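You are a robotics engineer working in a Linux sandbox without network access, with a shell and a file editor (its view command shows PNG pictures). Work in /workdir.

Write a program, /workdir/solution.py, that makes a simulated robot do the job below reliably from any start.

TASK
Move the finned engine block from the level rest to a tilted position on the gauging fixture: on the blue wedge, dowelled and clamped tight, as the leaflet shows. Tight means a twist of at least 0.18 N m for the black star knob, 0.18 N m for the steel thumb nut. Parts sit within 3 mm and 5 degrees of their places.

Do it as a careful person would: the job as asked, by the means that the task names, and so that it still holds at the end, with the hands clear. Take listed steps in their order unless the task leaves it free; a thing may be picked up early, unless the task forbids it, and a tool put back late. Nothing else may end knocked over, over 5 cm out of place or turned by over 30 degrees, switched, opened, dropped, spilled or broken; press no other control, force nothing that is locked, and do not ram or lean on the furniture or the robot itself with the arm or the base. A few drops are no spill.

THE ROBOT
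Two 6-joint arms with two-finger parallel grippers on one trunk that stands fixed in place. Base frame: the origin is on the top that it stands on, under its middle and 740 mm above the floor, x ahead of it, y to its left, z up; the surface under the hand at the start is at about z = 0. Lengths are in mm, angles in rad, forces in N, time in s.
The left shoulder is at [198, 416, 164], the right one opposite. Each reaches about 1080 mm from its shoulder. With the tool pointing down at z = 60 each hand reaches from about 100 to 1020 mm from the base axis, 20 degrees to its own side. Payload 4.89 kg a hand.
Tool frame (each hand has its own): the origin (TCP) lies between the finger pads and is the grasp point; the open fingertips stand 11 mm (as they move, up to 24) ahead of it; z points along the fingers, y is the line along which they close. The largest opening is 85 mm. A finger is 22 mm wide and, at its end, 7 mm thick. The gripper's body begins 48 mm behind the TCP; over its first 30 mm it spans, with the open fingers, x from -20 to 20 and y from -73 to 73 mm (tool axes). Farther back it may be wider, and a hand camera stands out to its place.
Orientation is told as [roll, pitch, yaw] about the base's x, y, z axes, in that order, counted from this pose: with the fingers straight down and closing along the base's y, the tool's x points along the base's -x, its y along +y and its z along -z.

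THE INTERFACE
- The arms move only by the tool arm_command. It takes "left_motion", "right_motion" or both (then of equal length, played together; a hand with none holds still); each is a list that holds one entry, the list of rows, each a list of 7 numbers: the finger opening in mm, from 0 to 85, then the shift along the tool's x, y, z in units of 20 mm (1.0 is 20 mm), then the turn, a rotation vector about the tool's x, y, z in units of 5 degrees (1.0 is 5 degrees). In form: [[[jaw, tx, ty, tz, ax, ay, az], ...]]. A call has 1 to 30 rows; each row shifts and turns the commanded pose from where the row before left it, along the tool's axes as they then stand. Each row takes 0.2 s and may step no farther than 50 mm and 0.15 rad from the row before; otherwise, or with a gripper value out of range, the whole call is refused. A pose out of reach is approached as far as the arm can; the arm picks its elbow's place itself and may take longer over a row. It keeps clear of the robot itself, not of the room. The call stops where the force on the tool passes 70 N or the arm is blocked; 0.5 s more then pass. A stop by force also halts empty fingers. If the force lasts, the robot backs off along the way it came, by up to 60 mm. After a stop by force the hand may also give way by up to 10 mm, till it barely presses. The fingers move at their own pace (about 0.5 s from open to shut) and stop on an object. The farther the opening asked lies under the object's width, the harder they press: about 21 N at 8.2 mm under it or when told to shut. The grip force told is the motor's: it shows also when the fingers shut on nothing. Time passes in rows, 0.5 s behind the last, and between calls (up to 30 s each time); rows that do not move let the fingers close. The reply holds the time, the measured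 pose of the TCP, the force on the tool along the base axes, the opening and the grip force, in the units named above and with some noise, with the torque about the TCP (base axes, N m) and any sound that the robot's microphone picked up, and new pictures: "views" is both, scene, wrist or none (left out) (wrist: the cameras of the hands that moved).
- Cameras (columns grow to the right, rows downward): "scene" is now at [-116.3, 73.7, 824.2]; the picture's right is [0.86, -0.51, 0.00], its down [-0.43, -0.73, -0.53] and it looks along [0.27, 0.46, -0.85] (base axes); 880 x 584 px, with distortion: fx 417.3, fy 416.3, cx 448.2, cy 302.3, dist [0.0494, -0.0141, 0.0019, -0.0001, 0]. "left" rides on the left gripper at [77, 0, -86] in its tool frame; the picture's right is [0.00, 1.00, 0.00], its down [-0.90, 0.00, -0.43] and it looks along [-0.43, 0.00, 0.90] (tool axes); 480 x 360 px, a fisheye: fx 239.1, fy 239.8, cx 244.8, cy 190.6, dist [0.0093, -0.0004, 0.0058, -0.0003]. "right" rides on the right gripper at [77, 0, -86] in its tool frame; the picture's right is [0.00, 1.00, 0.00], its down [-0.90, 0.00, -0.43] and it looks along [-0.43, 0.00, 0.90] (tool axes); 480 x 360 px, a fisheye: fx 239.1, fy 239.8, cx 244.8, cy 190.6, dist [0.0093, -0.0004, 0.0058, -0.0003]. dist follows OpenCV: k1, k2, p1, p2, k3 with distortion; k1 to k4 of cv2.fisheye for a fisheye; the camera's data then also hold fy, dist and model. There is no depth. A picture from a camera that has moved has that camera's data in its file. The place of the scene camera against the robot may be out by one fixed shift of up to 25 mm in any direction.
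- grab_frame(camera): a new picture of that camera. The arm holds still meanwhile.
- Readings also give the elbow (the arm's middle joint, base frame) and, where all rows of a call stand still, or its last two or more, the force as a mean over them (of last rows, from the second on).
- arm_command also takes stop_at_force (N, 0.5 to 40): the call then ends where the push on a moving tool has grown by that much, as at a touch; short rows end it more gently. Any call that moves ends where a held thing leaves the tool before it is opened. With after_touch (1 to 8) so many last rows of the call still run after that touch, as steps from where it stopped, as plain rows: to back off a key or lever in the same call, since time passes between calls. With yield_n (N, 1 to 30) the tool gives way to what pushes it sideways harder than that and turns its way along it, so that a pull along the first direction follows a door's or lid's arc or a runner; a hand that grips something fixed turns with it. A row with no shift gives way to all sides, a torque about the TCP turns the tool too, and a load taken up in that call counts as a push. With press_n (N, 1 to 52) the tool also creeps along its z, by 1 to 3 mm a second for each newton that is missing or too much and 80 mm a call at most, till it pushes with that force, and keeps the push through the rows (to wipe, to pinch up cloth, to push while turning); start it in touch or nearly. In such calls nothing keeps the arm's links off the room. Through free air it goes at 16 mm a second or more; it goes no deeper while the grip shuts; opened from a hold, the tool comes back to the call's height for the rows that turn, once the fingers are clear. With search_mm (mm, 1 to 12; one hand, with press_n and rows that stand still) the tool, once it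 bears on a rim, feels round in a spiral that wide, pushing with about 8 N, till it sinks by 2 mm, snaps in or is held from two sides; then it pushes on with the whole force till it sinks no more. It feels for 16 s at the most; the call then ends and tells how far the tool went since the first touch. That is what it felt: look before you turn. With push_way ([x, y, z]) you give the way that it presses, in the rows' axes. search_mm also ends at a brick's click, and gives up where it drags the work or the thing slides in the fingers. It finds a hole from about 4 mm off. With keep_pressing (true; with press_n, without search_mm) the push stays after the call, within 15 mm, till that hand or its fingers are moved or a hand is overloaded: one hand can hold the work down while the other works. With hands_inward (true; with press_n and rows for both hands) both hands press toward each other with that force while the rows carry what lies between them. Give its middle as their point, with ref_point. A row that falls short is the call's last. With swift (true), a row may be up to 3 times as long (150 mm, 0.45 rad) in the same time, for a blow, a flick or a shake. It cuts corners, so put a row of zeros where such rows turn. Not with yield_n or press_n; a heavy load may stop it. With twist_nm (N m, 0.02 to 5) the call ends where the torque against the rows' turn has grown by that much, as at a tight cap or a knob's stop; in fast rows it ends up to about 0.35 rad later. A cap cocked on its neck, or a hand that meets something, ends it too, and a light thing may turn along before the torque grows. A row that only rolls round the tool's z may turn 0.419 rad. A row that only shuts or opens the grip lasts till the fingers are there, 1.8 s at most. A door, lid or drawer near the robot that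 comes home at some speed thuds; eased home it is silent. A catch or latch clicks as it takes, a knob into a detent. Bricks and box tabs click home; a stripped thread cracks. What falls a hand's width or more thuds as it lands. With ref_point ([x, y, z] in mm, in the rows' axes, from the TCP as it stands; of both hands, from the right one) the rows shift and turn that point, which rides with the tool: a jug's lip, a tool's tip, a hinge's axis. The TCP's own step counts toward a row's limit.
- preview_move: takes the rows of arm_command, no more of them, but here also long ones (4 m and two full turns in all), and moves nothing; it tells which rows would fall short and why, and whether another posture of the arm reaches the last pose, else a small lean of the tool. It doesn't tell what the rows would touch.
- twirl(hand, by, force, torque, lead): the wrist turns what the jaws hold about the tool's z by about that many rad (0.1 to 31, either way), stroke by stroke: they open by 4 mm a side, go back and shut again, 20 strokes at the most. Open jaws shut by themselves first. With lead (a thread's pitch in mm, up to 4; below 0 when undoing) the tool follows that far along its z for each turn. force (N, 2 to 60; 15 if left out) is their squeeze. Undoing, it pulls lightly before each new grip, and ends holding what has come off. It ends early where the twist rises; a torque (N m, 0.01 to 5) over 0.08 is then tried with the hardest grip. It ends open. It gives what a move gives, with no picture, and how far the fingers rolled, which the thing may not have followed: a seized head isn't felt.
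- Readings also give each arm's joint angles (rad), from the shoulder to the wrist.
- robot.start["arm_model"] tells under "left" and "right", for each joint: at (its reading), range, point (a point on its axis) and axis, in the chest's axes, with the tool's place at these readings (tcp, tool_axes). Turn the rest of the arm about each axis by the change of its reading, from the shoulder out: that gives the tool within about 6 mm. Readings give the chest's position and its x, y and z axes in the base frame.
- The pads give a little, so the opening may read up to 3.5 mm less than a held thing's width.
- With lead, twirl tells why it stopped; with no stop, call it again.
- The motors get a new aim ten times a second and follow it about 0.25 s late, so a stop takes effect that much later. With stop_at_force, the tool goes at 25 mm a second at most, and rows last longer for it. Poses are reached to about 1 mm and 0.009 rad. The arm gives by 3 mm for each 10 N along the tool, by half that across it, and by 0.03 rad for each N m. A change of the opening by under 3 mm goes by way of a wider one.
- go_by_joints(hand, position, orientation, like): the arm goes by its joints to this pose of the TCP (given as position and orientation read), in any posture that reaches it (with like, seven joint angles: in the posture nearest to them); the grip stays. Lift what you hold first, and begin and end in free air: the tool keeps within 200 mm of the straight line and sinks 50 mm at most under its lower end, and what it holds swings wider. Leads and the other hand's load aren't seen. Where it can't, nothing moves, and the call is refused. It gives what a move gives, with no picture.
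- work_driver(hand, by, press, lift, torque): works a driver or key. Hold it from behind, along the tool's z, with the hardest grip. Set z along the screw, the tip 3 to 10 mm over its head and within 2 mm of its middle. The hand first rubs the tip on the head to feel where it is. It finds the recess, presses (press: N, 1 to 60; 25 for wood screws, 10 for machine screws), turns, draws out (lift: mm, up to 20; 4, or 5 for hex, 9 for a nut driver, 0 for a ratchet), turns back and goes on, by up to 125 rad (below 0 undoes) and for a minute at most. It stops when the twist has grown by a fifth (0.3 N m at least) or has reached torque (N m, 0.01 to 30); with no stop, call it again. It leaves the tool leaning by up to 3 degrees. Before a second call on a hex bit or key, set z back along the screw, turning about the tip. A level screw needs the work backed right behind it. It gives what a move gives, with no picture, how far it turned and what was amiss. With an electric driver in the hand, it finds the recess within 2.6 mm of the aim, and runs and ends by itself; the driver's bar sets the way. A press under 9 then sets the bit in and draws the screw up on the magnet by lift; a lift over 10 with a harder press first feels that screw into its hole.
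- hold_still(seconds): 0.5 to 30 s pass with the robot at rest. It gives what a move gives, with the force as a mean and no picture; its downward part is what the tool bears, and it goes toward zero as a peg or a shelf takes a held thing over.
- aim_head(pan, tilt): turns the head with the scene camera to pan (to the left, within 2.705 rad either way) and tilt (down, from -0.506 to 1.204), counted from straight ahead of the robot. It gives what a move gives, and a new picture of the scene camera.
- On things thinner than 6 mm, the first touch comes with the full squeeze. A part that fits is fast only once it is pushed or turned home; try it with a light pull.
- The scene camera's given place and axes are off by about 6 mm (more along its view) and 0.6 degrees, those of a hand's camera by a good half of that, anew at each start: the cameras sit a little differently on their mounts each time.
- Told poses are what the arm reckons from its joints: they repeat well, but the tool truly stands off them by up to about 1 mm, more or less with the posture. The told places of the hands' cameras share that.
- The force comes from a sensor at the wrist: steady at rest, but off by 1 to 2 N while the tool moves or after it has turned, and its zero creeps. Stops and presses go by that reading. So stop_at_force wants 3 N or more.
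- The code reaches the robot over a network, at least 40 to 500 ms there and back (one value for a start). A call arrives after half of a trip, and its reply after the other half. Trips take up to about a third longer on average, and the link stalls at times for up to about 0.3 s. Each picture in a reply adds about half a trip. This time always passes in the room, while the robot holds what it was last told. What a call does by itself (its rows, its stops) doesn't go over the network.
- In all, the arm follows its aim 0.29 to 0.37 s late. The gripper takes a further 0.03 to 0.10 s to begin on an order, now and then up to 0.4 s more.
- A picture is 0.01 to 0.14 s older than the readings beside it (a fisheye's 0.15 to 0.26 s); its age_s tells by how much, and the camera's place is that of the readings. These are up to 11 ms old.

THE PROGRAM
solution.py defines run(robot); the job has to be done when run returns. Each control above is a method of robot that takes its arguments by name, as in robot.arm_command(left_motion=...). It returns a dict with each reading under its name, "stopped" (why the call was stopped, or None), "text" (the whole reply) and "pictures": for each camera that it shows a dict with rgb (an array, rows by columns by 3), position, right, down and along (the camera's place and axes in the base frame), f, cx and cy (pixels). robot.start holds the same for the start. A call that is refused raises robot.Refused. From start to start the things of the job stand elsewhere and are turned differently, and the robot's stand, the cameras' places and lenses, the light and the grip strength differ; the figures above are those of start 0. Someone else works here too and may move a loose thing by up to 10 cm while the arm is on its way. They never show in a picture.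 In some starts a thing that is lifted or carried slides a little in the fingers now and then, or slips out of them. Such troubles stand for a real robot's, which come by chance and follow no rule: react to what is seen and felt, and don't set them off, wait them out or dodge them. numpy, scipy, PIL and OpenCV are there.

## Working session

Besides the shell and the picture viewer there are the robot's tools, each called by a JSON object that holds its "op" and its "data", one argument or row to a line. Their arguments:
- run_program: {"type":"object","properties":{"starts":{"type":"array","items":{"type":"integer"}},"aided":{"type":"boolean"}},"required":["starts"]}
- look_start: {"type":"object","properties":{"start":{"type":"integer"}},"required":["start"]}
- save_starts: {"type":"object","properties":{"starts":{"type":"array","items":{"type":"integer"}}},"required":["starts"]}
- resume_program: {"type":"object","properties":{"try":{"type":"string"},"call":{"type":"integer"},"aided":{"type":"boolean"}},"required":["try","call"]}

Start 0 reads:
t: 0.0
left_position: [207.7, 918.7, 255.4]
left_orientation: [0.0, 0.0, 0.0]
left_ft_force: [0.0, 0.0, 0.0]
left_moment: [0.0, 0.0, 0.0]
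left_opening: 85.1
left_grip_force: 0.1
left_joint angles: [-1.545, 0.051, 0.0, 1.754, 1.805, 1.571, -1.545]
left_elbow: [67.9, 440.8, 588.0]
right_position: [387.7, 25.5, 321.3]
right_orientation: [0.0, 0.0, 0.0]
right_ft_force: [0.0, 0.0, 0.0]
right_moment: [0.0, 0.0, 0.0]
right_opening: 85.1
right_grip_force: 0.0
right_joint angles: [0.691, 0.106, 0.0, 1.524, 1.632, 1.571, 0.691]
right_elbow: [90.0, -386.0, 587.1]
chest position: [0.2, -0.1, 164.0]
chest axes: [[1.0, 0.0, 0.0], [0.0, 1.0, 0.0], [0.0, 0.0, 1.0]]
head pan, tilt: [1.035, 1.007]
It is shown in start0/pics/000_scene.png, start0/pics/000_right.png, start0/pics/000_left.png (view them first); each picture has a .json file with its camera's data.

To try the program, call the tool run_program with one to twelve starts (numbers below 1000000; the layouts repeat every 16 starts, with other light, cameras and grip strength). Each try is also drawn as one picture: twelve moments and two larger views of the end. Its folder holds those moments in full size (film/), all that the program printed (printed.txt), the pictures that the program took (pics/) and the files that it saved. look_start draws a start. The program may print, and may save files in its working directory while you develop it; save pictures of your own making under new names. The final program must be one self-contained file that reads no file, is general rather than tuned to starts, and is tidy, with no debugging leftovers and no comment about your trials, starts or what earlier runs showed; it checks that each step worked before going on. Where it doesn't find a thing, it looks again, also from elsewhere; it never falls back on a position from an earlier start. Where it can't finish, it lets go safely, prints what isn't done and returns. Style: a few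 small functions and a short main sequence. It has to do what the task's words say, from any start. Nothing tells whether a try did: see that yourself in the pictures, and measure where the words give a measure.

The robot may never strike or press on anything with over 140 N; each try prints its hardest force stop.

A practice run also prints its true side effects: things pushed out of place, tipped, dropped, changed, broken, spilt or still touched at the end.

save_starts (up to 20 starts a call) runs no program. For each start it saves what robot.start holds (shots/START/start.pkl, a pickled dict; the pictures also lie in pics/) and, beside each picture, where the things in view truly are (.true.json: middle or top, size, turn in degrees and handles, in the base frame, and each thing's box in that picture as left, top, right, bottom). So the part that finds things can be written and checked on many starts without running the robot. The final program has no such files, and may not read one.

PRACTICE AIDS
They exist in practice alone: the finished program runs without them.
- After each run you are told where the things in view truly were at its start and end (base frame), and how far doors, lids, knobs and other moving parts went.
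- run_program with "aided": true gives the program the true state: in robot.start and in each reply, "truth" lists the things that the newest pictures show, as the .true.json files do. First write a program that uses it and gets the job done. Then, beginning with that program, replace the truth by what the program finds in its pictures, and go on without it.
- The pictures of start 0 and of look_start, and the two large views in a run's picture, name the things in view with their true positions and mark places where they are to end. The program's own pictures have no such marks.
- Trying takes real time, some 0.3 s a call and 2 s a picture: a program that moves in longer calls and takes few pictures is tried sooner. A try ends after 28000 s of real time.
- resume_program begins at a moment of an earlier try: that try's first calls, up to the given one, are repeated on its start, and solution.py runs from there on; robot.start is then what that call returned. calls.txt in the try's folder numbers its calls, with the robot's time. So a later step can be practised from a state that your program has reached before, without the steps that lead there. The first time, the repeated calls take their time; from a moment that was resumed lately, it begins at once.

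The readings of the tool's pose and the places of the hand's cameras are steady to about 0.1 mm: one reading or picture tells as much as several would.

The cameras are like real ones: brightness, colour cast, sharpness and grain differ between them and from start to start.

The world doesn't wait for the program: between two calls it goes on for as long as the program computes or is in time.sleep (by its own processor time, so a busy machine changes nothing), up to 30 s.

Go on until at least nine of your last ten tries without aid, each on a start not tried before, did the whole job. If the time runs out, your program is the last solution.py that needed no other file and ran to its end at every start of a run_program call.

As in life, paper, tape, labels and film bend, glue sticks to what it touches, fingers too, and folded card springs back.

```bash
cd /workdir; ls -laR . | head -50; cat start0/pics/*.json; nproc; free -g; python3 -c "import cv2, numpy, scipy; print(cv2.__version__, numpy.__version__, scipy.__version__)"
```

```text
.:
total 16
drwxr-xr-x  4 agent agent 4096 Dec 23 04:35 .
drwxr-xr-x 22 root  root  4096 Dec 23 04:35 ..
drwxr-xr-x  2 agent agent 4096 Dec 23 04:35 pics
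drwxr-xr-x  3 agent agent 4096 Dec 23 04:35 start0

./pics:
total 8
drwxr-xr-x 2 agent agent 4096 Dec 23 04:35 .
drwxr-xr-x 4 agent agent 4096 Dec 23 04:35 ..

./start0:
total 12
drwxr-xr-x 3 agent agent 4096 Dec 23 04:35 .
drwxr-xr-x 4 agent agent 4096 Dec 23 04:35 ..
drwxr-xr-x 2 agent agent 4096 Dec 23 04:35 pics

./start0/pics:
total 1144
drwxr-xr-x 2 agent agent   4096 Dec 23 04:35 .
drwxr-xr-x 3 agent agent   4096 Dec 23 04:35 ..
-rw-r--r-- 1 agent agent    270 Jan  1  1970 000_left.json
-rw-r--r-- 1 agent agent 228404 Jan  1  1970 000_left.png
-rw-r--r-- 1 agent agent    269 Jan  1  1970 000_right.json
-rw-r--r-- 1 agent agent 252587 Jan  1  1970 000_right.png
-rw-r--r-- 1 agent agent    274 Jan  1  1970 000_scene.json
-rw-r--r-- 1 agent agent 664526 Jan  1  1970 000_scene.png
{"position": [131.6, 917.8, 341.4], "right": [0.0007, 1.0, -0.0018], "down": [0.9021, 0.0001, 0.4315], "along": [0.4315, -0.0019, -0.9021], "f": 239.1, "cx": 244.8, "cy": 190.6, "fy": 239.8, "dist": [0.0093, -0.0004, 0.0058, -0.0003], "model": "fisheye", "age_s": 0.183}{"position": [311.4, 25.0, 407.7], "right": [0.0004, 1.0, 0.0001], "down": [0.9019, -0.0003, 0.4318], "along": [0.4318, -0.0001, -0.9019], "f": 239.1, "cx": 244.8, "cy": 190.6, "fy": 239.8, "dist": [0.0093, -0.0004, 0.0058, -0.0003], "model": "fisheye", "age_s": 0.167}{"position": [-116.3, 73.7, 824.2], "right": [0.8602, -0.5099, 0.0], "down": [-0.4311, -0.7272, -0.5342], "along": [0.2724, 0.4595, -0.8454], "f": 417.3, "cx": 448.2, "cy": 302.3, "fy": 416.3, "dist": [0.0494, -0.0141, 0.0019, -0.0001, 0], "model": "radial", "age_s": 0.093}2
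               total        used        free      shared  buff/cache   available
Mem:               3           0           3           0           0           3
Swap:              0           0           0
4.12.0 2.3.5 1.16.1
```

View /workdir/start0/pics/000_scene.png

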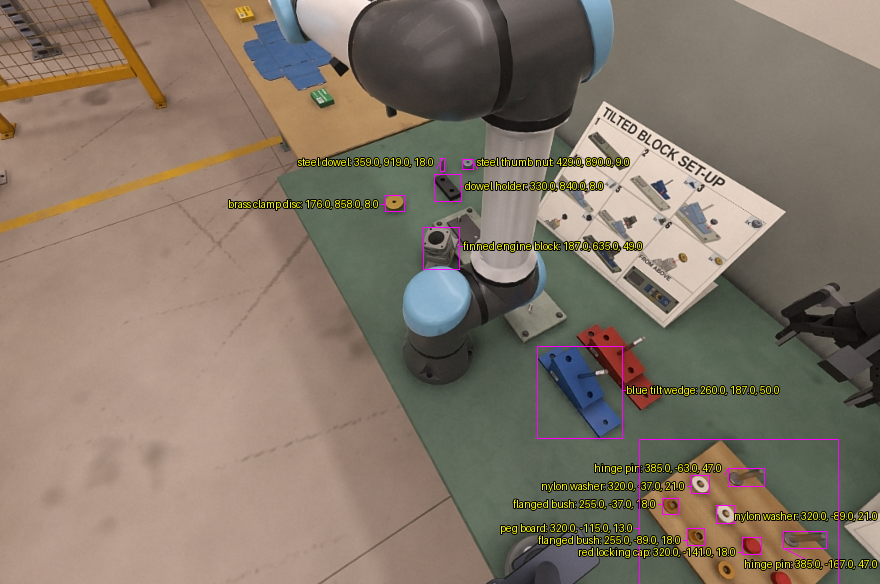

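View /workdir/start0/pics/000_right.png

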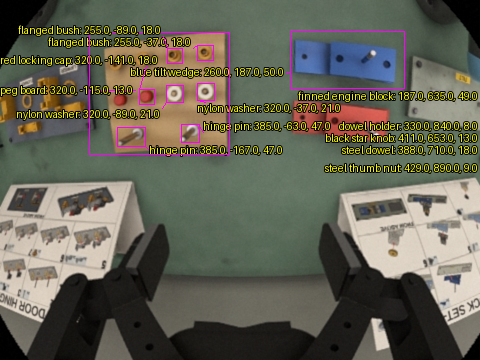

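View /workdir/start0/pics/000_left.png

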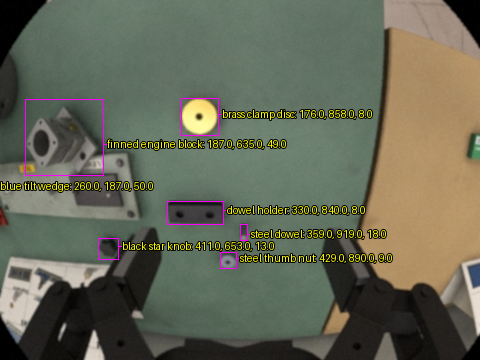

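{"op": "save_starts", "data": {
  "starts": [0,1,2,3,4,5,6,7,8,9,10,11,12,13,14,15]
}}

```text
shots/0: start.pkl, pics/000_scene.true.json, pics/000_right.true.json, pics/000_left.true.json
shots/1: start.pkl, pics/000_scene.true.json, pics/000_right.true.json, pics/000_left.true.json
shots/2: start.pkl, pics/000_scene.true.json, pics/000_right.true.json, pics/000_left.true.json
shots/3: start.pkl, pics/000_scene.true.json, pics/000_right.true.json, pics/000_left.true.json
shots/4: start.pkl, pics/000_scene.true.json, pics/000_right.true.json, pics/000_left.true.json
shots/5: start.pkl, pics/000_scene.true.json, pics/000_right.true.json, pics/000_left.true.json
shots/6: start.pkl, pics/000_scene.true.json, pics/000_right.true.json, pics/000_left.true.json
shots/7: start.pkl, pics/000_scene.true.json, pics/000_right.true.json, pics/000_left.true.json
shots/8: start.pkl, pics/000_scene.true.json, pics/000_right.true.json, pics/000_left.true.json
shots/9: start.pkl, pics/000_scene.true.json, pics/000_right.true.json, pics/000_left.true.json
shots/10: start.pkl, pics/000_scene.true.json, pics/000_right.true.json, pics/000_left.true.json
shots/11: start.pkl, pics/000_scene.true.json, pics/000_right.true.json, pics/000_left.true.json
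shots/12: start.pkl, pics/000_scene.true.json, pics/000_right.true.json, pics/000_left.true.json
shots/13: start.pkl, pics/000_scene.true.json, pics/000_right.true.json, pics/000_left.true.json
shots/14: start.pkl, pics/000_scene.true.json, pics/000_right.true.json, pics/000_left.true.json
shots/15: start.pkl, pics/000_scene.true.json, pics/000_right.true.json, pics/000_left.true.json
```

{"op": "look_start", "data": {
  "start": 1
}}

```text
t: 0.0
left_position: [207.8, 916.1, 321.0]
left_orientation: [0.0, 0.0, 0.0]
left_ft_force: [0.0, 0.0, 0.0]
left_moment: [0.0, 0.0, 0.0]
left_opening: 85.1
left_grip_force: 0.1
left_joint angles: [-1.543, 0.021, 0.0, 1.616, 1.637, 1.571, -1.543]
left_elbow: [67.0, 429.1, 589.0]
right_position: [473.0, 42.9, 284.1]
right_orientation: [0.0, -0.002, 0.0]
right_ft_force: [0.0, 0.0, 0.0]
right_moment: [0.0, 0.0, 0.0]
right_opening: 85.1
right_grip_force: 0.0
right_joint angles: [0.625, 0.278, 0.0, 1.414, 1.693, 1.571, 0.625]
right_elbow: [149.9, -345.9, 573.0]
chest position: [0.1, -0.1, 163.9]
chest axes: [[1.0, 0.0, 0.0], [0.0, 1.0, 0.0], [0.0, 0.0, 1.0]]
head pan, tilt: [0.846, 1.147]
pictures: runs/002_start1/pics/000_scene.png, runs/002_start1/pics/000_right.png, runs/002_start1/pics/000_left.png
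```

```bash
cd /workdir; ls -R shots/0 runs; cat shots/0/pics/*.true.json; python3 -c "
import pickle
d=pickle.load(open('shots/0/start.pkl','rb'))
for k,v in d.items():
    if k=='pictures':
        for c,p in v.items(): print(c,{a:(b if a!='rgb' else b.shape) for a,b in p.items()})
    else: print(k,repr(v))
"
```

```text
runs:
002_start1

runs/002_start1:
pics

runs/002_start1/pics:
000_left.json
000_left.png
000_right.json
000_right.png
000_scene.json
000_scene.png

shots/0:
pics
start.pkl

shots/0/pics:
000_left.json
000_left.png
000_left.true.json
000_right.json
000_right.png
000_right.true.json
000_scene.json
000_scene.png
000_scene.true.json
{"time_s": 0.0, "things": [{"name": "blue tilt wedge", "centre": [260.0, 187.0, 50.0], "size": [180.0, 56.0, 170.0], "yaw": -90.0, "tilt": 20, "foot_top_z": [-61.0, 160.0], "box": [-28, 166, -5, 194]}, {"name": "steel dowel", "centre": [388.0, 710.0, 18.0], "size": [12.0, 12.0, 36.0], "yaw": -152.0, "tilt": 0, "foot_top_z": [0.0, 36.0]}, {"name": "steel dowel", "centre": [359.0, 919.0, 18.0], "size": [12.0, 12.0, 36.0], "yaw": -111.0, "tilt": 0, "foot_top_z": [0.0, 36.0], "box": [240, 224, 247, 240]}, {"name": "finned engine block", "centre": [187.0, 635.0, 49.0], "size": [100.0, 56.0, 78.0], "yaw": 42.0, "tilt": 11, "foot_top_z": [0.0, 97.0], "box": [25, 99, 103, 175]}, {"name": "brass clamp disc", "centre": [176.0, 858.0, 8.0], "size": [50.0, 50.0, 15.0], "yaw": 133.0, "tilt": 0, "foot_top_z": [0.0, 15.0], "box": [181, 98, 218, 135]}, {"name": "steel thumb nut", "centre": [429.0, 890.0, 9.0], "size": [30.0, 30.0, 18.0], "yaw": 172.0, "tilt": 0, "foot_top_z": [0.0, 18.0], "box": [220, 252, 236, 268]}, {"name": "black star knob", "centre": [411.0, 653.0, 13.0], "size": [39.0, 39.0, 26.0], "yaw": -5.0, "tilt": 0, "foot_top_z":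 [0.0, 27.0], "box": [98, 238, 118, 259]}, {"name": "dowel holder", "centre": [330.0, 840.0, 8.0], "size": [90.0, 34.0, 16.0], "yaw": -90.0, "tilt": 0, "foot_top_z": [0.0, 16.0], "box": [167, 201, 223, 224]}, {"name": "hinge pin", "centre": [385.0, -63.0, 47.0], "size": [22.0, 21.0, 74.0], "yaw": -90.0, "tilt": 0, "foot_top_z": [10.0, 84.0]}, {"name": "nylon washer", "centre": [320.0, -37.0, 21.0], "size": [26.0, 25.0, 4.0], "yaw": -90.0, "tilt": 0, "foot_top_z": [19.0, 23.0]}, {"name": "nylon washer", "centre": [320.0, -89.0, 21.0], "size": [26.0, 25.0, 4.0], "yaw": -90.0, "tilt": 0, "foot_top_z": [19.0, 23.0]}, {"name": "flanged bush", "centre": [255.0, -37.0, 18.0], "size": [24.0, 23.0, 16.0], "yaw": -90.0, "tilt": 0, "foot_top_z": [10.0, 26.0]}, {"name": "hinge pin", "centre": [385.0, -167.0, 47.0], "size": [22.0, 21.0, 74.0], "yaw": -90.0, "tilt": 0, "foot_top_z": [10.0, 84.0]}, {"name": "red locking cap", "centre": [320.0, -141.0, 18.0], "size": [22.0, 21.0, 16.0], "yaw": 0.0, "tilt": 0, "foot_top_z": [10.0, 26.0]}, {"name": "peg board", "centre": [320.0, -115.0, 13.0], "size": [220.0, 200.0, 26.0], "yaw": -90.0, "tilt": 0, "foot_top_z": [0.0, 26.0]}, {"name": "flanged bush", "centre": [255.0, -89.0, 18.0], "size": [24.0, 23.0, 16.0], "yaw": -90.0, "tilt": 0, "foot_top_z": [10.0, 26.0]}]}{"time_s": 0.0, "things": [{"name": "blue tilt wedge", "centre": [260.0, 187.0, 50.0], "size": [180.0, 56.0, 170.0], "yaw": -90.0, "tilt": 20, "foot_top_z": [-61.0, 160.0], "box": [290, 31, 404, 88]}, {"name": "steel dowel", "centre": [388.0, 710.0, 18.0], "size": [12.0, 12.0, 36.0], "yaw": -152.0, "tilt": 0, "foot_top_z": [0.0, 36.0], "box": [494, 148, 506, 157]}, {"name": "steel dowel", "centre": [359.0, 919.0, 18.0], "size": [12.0, 12.0, 36.0], "yaw": -111.0, "tilt": 0, "foot_top_z":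 [0.0, 36.0]}, {"name": "finned engine block", "centre": [187.0, 635.0, 49.0], "size": [100.0, 56.0, 78.0], "yaw": 42.0, "tilt": 11, "foot_top_z": [0.0, 97.0], "box": [498, 92, 505, 99]}, {"name": "brass clamp disc", "centre": [176.0, 858.0, 8.0], "size": [50.0, 50.0, 15.0], "yaw": 133.0, "tilt": 0, "foot_top_z": [0.0, 15.0]}, {"name": "steel thumb nut", "centre": [429.0, 890.0, 9.0], "size": [30.0, 30.0, 18.0], "yaw": 172.0, "tilt": 0, "foot_top_z": [0.0, 18.0], "box": [515, 162, 522, 173]}, {"name": "black star knob", "centre": [411.0, 653.0, 13.0], "size": [39.0, 39.0, 26.0], "yaw": -5.0, "tilt": 0, "foot_top_z": [0.0, 27.0], "box": [480, 150, 494, 166]}, {"name": "dowel holder", "centre": [330.0, 840.0, 8.0], "size": [90.0, 34.0, 16.0], "yaw": -90.0, "tilt": 0, "foot_top_z": [0.0, 16.0], "box": [510, 126, 520, 142]}, {"name": "hinge pin", "centre": [385.0, -63.0, 47.0], "size": [22.0, 21.0, 74.0], "yaw": -90.0, "tilt": 0, "foot_top_z": [10.0, 84.0], "box": [181, 124, 199, 142]}, {"name": "nylon washer", "centre": [320.0, -37.0, 21.0], "size": [26.0, 25.0, 4.0], "yaw": -90.0, "tilt": 0, "foot_top_z": [19.0, 23.0], "box": [197, 83, 214, 100]}, {"name": "nylon washer", "centre": [320.0, -89.0, 21.0], "size": [26.0, 25.0, 4.0], "yaw": -90.0, "tilt": 0, "foot_top_z": [19.0, 23.0], "box": [166, 85, 183, 102]}, {"name": "flanged bush", "centre": [255.0, -37.0, 18.0], "size": [24.0, 23.0, 16.0], "yaw": -90.0, "tilt": 0, "foot_top_z": [10.0, 26.0], "box": [197, 45, 213, 60]}, {"name": "hinge pin", "centre": [385.0, -167.0, 47.0], "size": [22.0, 21.0, 74.0], "yaw": -90.0, "tilt": 0, "foot_top_z": [10.0, 84.0], "box": [117, 127, 145, 146]}, {"name": "red locking cap", "centre": [320.0, -141.0, 18.0], "size": [22.0, 21.0, 16.0], "yaw": 0.0, "tilt": 0, "foot_top_z": [10.0, 26.0],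 "box": [139, 89, 154, 104]}, {"name": "peg board", "centre": [320.0, -115.0, 13.0], "size": [220.0, 200.0, 26.0], "yaw": -90.0, "tilt": 0, "foot_top_z": [0.0, 26.0], "box": [89, 32, 229, 154]}, {"name": "flanged bush", "centre": [255.0, -89.0, 18.0], "size": [24.0, 23.0, 16.0], "yaw": -90.0, "tilt": 0, "foot_top_z": [10.0, 26.0], "box": [167, 48, 182, 63]}]}{"time_s": 0.0, "things": [{"name": "blue tilt wedge", "centre": [260.0, 187.0, 50.0], "size": [180.0, 56.0, 170.0], "yaw": -90.0, "tilt": 20, "foot_top_z": [-61.0, 160.0], "box": [537, 346, 622, 438]}, {"name": "steel dowel", "centre": [388.0, 710.0, 18.0], "size": [12.0, 12.0, 36.0], "yaw": -152.0, "tilt": 0, "foot_top_z": [0.0, 36.0]}, {"name": "steel dowel", "centre": [359.0, 919.0, 18.0], "size": [12.0, 12.0, 36.0], "yaw": -111.0, "tilt": 0, "foot_top_z": [0.0, 36.0], "box": [440, 158, 444, 171]}, {"name": "finned engine block", "centre": [187.0, 635.0, 49.0], "size": [100.0, 56.0, 78.0], "yaw": 42.0, "tilt": 11, "foot_top_z": [0.0, 97.0], "box": [423, 227, 459, 269]}, {"name": "brass clamp disc", "centre": [176.0, 858.0, 8.0], "size": [50.0, 50.0, 15.0], "yaw": 133.0, "tilt": 0, "foot_top_z": [0.0, 15.0], "box": [385, 195, 404, 211]}, {"name": "steel thumb nut", "centre": [429.0, 890.0, 9.0], "size": [30.0, 30.0, 18.0], "yaw": 172.0, "tilt": 0, "foot_top_z": [0.0, 18.0], "box": [462, 159, 473, 169]}, {"name": "black star knob", "centre": [411.0, 653.0, 13.0], "size": [39.0, 39.0, 26.0], "yaw": -5.0, "tilt": 0, "foot_top_z": [0.0, 27.0]}, {"name": "dowel holder", "centre": [330.0, 840.0, 8.0], "size": [90.0, 34.0, 16.0], "yaw": -90.0, "tilt": 0, "foot_top_z": [0.0, 16.0], "box": [434, 174, 461, 201]}, {"name": "hinge pin", "centre": [385.0, -63.0, 47.0], "size": [22.0, 21.0, 74.0], "yaw": -90.0, "tilt": 0, "foot_top_z":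 [10.0, 84.0], "box": [728, 468, 764, 486]}, {"name": "nylon washer", "centre": [320.0, -37.0, 21.0], "size": [26.0, 25.0, 4.0], "yaw": -90.0, "tilt": 0, "foot_top_z": [19.0, 23.0], "box": [691, 475, 709, 493]}, {"name": "nylon washer", "centre": [320.0, -89.0, 21.0], "size": [26.0, 25.0, 4.0], "yaw": -90.0, "tilt": 0, "foot_top_z": [19.0, 23.0], "box": [716, 505, 734, 523]}, {"name": "flanged bush", "centre": [255.0, -37.0, 18.0], "size": [24.0, 23.0, 16.0], "yaw": -90.0, "tilt": 0, "foot_top_z": [10.0, 26.0], "box": [662, 498, 678, 514]}, {"name": "hinge pin", "centre": [385.0, -167.0, 47.0], "size": [22.0, 21.0, 74.0], "yaw": -90.0, "tilt": 0, "foot_top_z": [10.0, 84.0], "box": [783, 531, 826, 548]}, {"name": "red locking cap", "centre": [320.0, -141.0, 18.0], "size": [22.0, 21.0, 16.0], "yaw": 0.0, "tilt": 0, "foot_top_z": [10.0, 26.0], "box": [742, 537, 761, 554]}, {"name": "peg board", "centre": [320.0, -115.0, 13.0], "size": [220.0, 200.0, 26.0], "yaw": -90.0, "tilt": 0, "foot_top_z": [0.0, 26.0], "box": [639, 439, 838, 615]}, {"name": "flanged bush", "centre": [255.0, -89.0, 18.0], "size": [24.0, 23.0, 16.0], "yaw": -90.0, "tilt": 0, "foot_top_z": [10.0, 26.0], "box": [687, 528, 704, 545]}]}stopped None
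text 't: 0.0\nleft_position: [207.7, 918.7, 255.4]\nleft_orientation: [0.0, 0.0, 0.0]\nleft_ft_force: [0.0, 0.0, 0.0]\nleft_moment: [0.0, 0.0, 0.0]\nleft_opening: 85.1\nleft_grip_force: 0.1\nleft_joint angles: [-1.545, 0.051, 0.0, 1.754, 1.805, 1.571, -1.545]\nleft_elbow: [67.9, 440.8, 588.0]\nright_position: [387.7, 25.5, 321.3]\nright_orientation: [0.0, 0.0, 0.0]\nright_ft_force: [0.0, 0.0, 0.0]\nright_moment: [0.0, 0.0, 0.0]\nright_opening: 85.1\nright_grip_force: 0.0\nright_joint angles: [0.691, 0.106, 0.0, 1.524, 1.632, 1.571, 0.691]\nright_elbow: [90.0, -386.0, 587.1]\nchest position: [0.2, -0.1, 164.0]\nchest axes: [[1.0, 0.0, 0.0], [0.0, 1.0, 0.0], [0.0, 0.0, 1.0]]\nhead pan, tilt: [1.035, 1.007]'
t 0.0
left_position [207.7, 918.7, 255.4]
left_orientation [0.0, 0.0, 0.0]
left_ft_force [0.0, 0.0, 0.0]
left_moment [0.0, 0.0, 0.0]
left_opening 85.1
left_grip_force 0.1
left_joint angles [-1.545, 0.051, 0.0, 1.754, 1.805, 1.571, -1.545]
left_elbow [67.9, 440.8, 588.0]
right_position [387.7, 25.5, 321.3]
right_orientation [0.0, 0.0, 0.0]
right_ft_force [0.0, 0.0, 0.0]
right_moment [0.0, 0.0, 0.0]
right_opening 85.1
right_grip_force 0.0
right_joint angles [0.691, 0.106, 0.0, 1.524, 1.632, 1.571, 0.691]
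right_elbow [90.0, -386.0, 587.1]
chest position [0.2, -0.1, 164.0]
chest axes [[1.0, 0.0, 0.0], [0.0, 1.0, 0.0], [0.0, 0.0, 1.0]]
head pan, tilt [1.035, 1.007]
scene {'position': array([-116.3,   73.7,  824.2]), 'right': array([ 0.8602, -0.5099,  0.    ]), 'down': array([-0.4311, -0.7272, -0.5342]), 'along': array([ 0.2724,  0.4595, -0.8454]), 'f': 417.3, 'cx': 448.2, 'cy': 302.3, 'fy': 416.3, 'dist': array([ 0.0494, -0.0141,  0.0019, -0.0001,  0.    ]), 'model': 'radial', 'age_s': 0.093, 'rgb': (584, 880, 3)}
right {'position': array([311.4,  25. , 407.7]), 'right': array([4.e-04, 1.e+00, 1.e-04]), 'down': array([ 9.019e-01, -3.000e-04,  4.318e-01]), 'along': array([ 4.318e-01, -1.000e-04, -9.019e-01]), 'f': 239.1, 'cx': 244.8, 'cy': 190.6, 'fy': 239.8, 'dist': array([ 0.0093, -0.0004,  0.0058, -0.0003]), 'model': 'fisheye', 'age_s': 0.167, 'rgb': (360, 480, 3)}
left {'position': array([131.6, 917.8, 341.4]), 'right': array([ 7.0e-04,  1.0e+00, -1.8e-03]), 'down': array([9.021e-01, 1.000e-04, 4.315e-01]), 'along': array([ 0.4315, -0.0019, -0.9021]), 'f': 239.1, 'cx': 244.8, 'cy': 190.6, 'fy': 239.8, 'dist': array([ 0.0093, -0.0004,  0.0058, -0.0003]), 'model': 'fisheye', 'age_s': 0.183, 'rgb': (360, 480, 3)}
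arm_model {'left': {'at': [-1.54392, 0.05027, 0.0, 1.7544, 1.80397, 1.5708, -1.54444], 'range': [[-2.96706, 2.96706], [-1.65806, 1.95477], [0.0, 0.0], [0.03491, 2.86234], [-1.15192, 4.76475], [-2.96706, 2.96706], [-3.05433, 3.05433]], 'point': [[60.0, 420.0, 0.0], [197.9, 416.3, 0.0], [197.9, 416.3, 0.0], [67.6, 441.2, 424.5], [77.8, 822.4, 333.6], [204.8, 818.9, 333.6], [207.5, 918.8, 233.5]], 'axis': [[0.0, 0.0, -1.0], [-0.9996, 0.0269, 0.0], [0.0, 0.0, 0.0], [-0.9996, 0.0269, 0.0], [0.9996, -0.0269, 0.0], [0.0269, 0.9996, -0.0009], [-0.0001, 0.0009, 1.0]], 'slides': [False, False, False, False, False, False, False], 'tcp': [207.5, 918.7, 91.5], 'tool_axes': [[-1.0, 0.0006, -0.0001], [0.0006, 1.0, -0.0009], [0.0001, -0.0009, -1.0]]}, 'right': {'at': [0.69185, 0.10629, 0.0, 1.52385, 1.63118, 1.57062, 0.69167], 'range': [[-2.96706, 2.96706], [-1.65806, 1.95477], [0.0, 0.0], [0.03491, 2.86234], [-1.15192, 4.76475], [-2.96706, 2.96706], [-3.05433, 3.05433]], 'point': [[60.0, -420.0, 0.0], [-28.0, -313.7, 0.0], [-28.0, -313.7, 0.0], [90.3, -385.8, 422.6], [391.6, -136.2, 399.4], [310.6, -38.4, 399.4], [387.7, 25.5, 299.5]], 'axis': [[0.0, 0.0, 1.0], [-0.6379, 0.7701, 0.0], [0.0, 0.0, 0.0], [-0.6379, 0.7701, 0.0], [0.6379, -0.7701, 0.0], [-0.7701, -0.6379, -0.0009], [0.0006, 0.0008, -1.0]], 'slides': [False, False, False, False, False, False, False], 'tcp': [387.7, 25.6, 157.4], 'tool_axes': [[-1.0, 0.0, -0.0006], [0.0, 1.0, 0.0008], [0.0006, 0.0008, -1.0]]}}
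```

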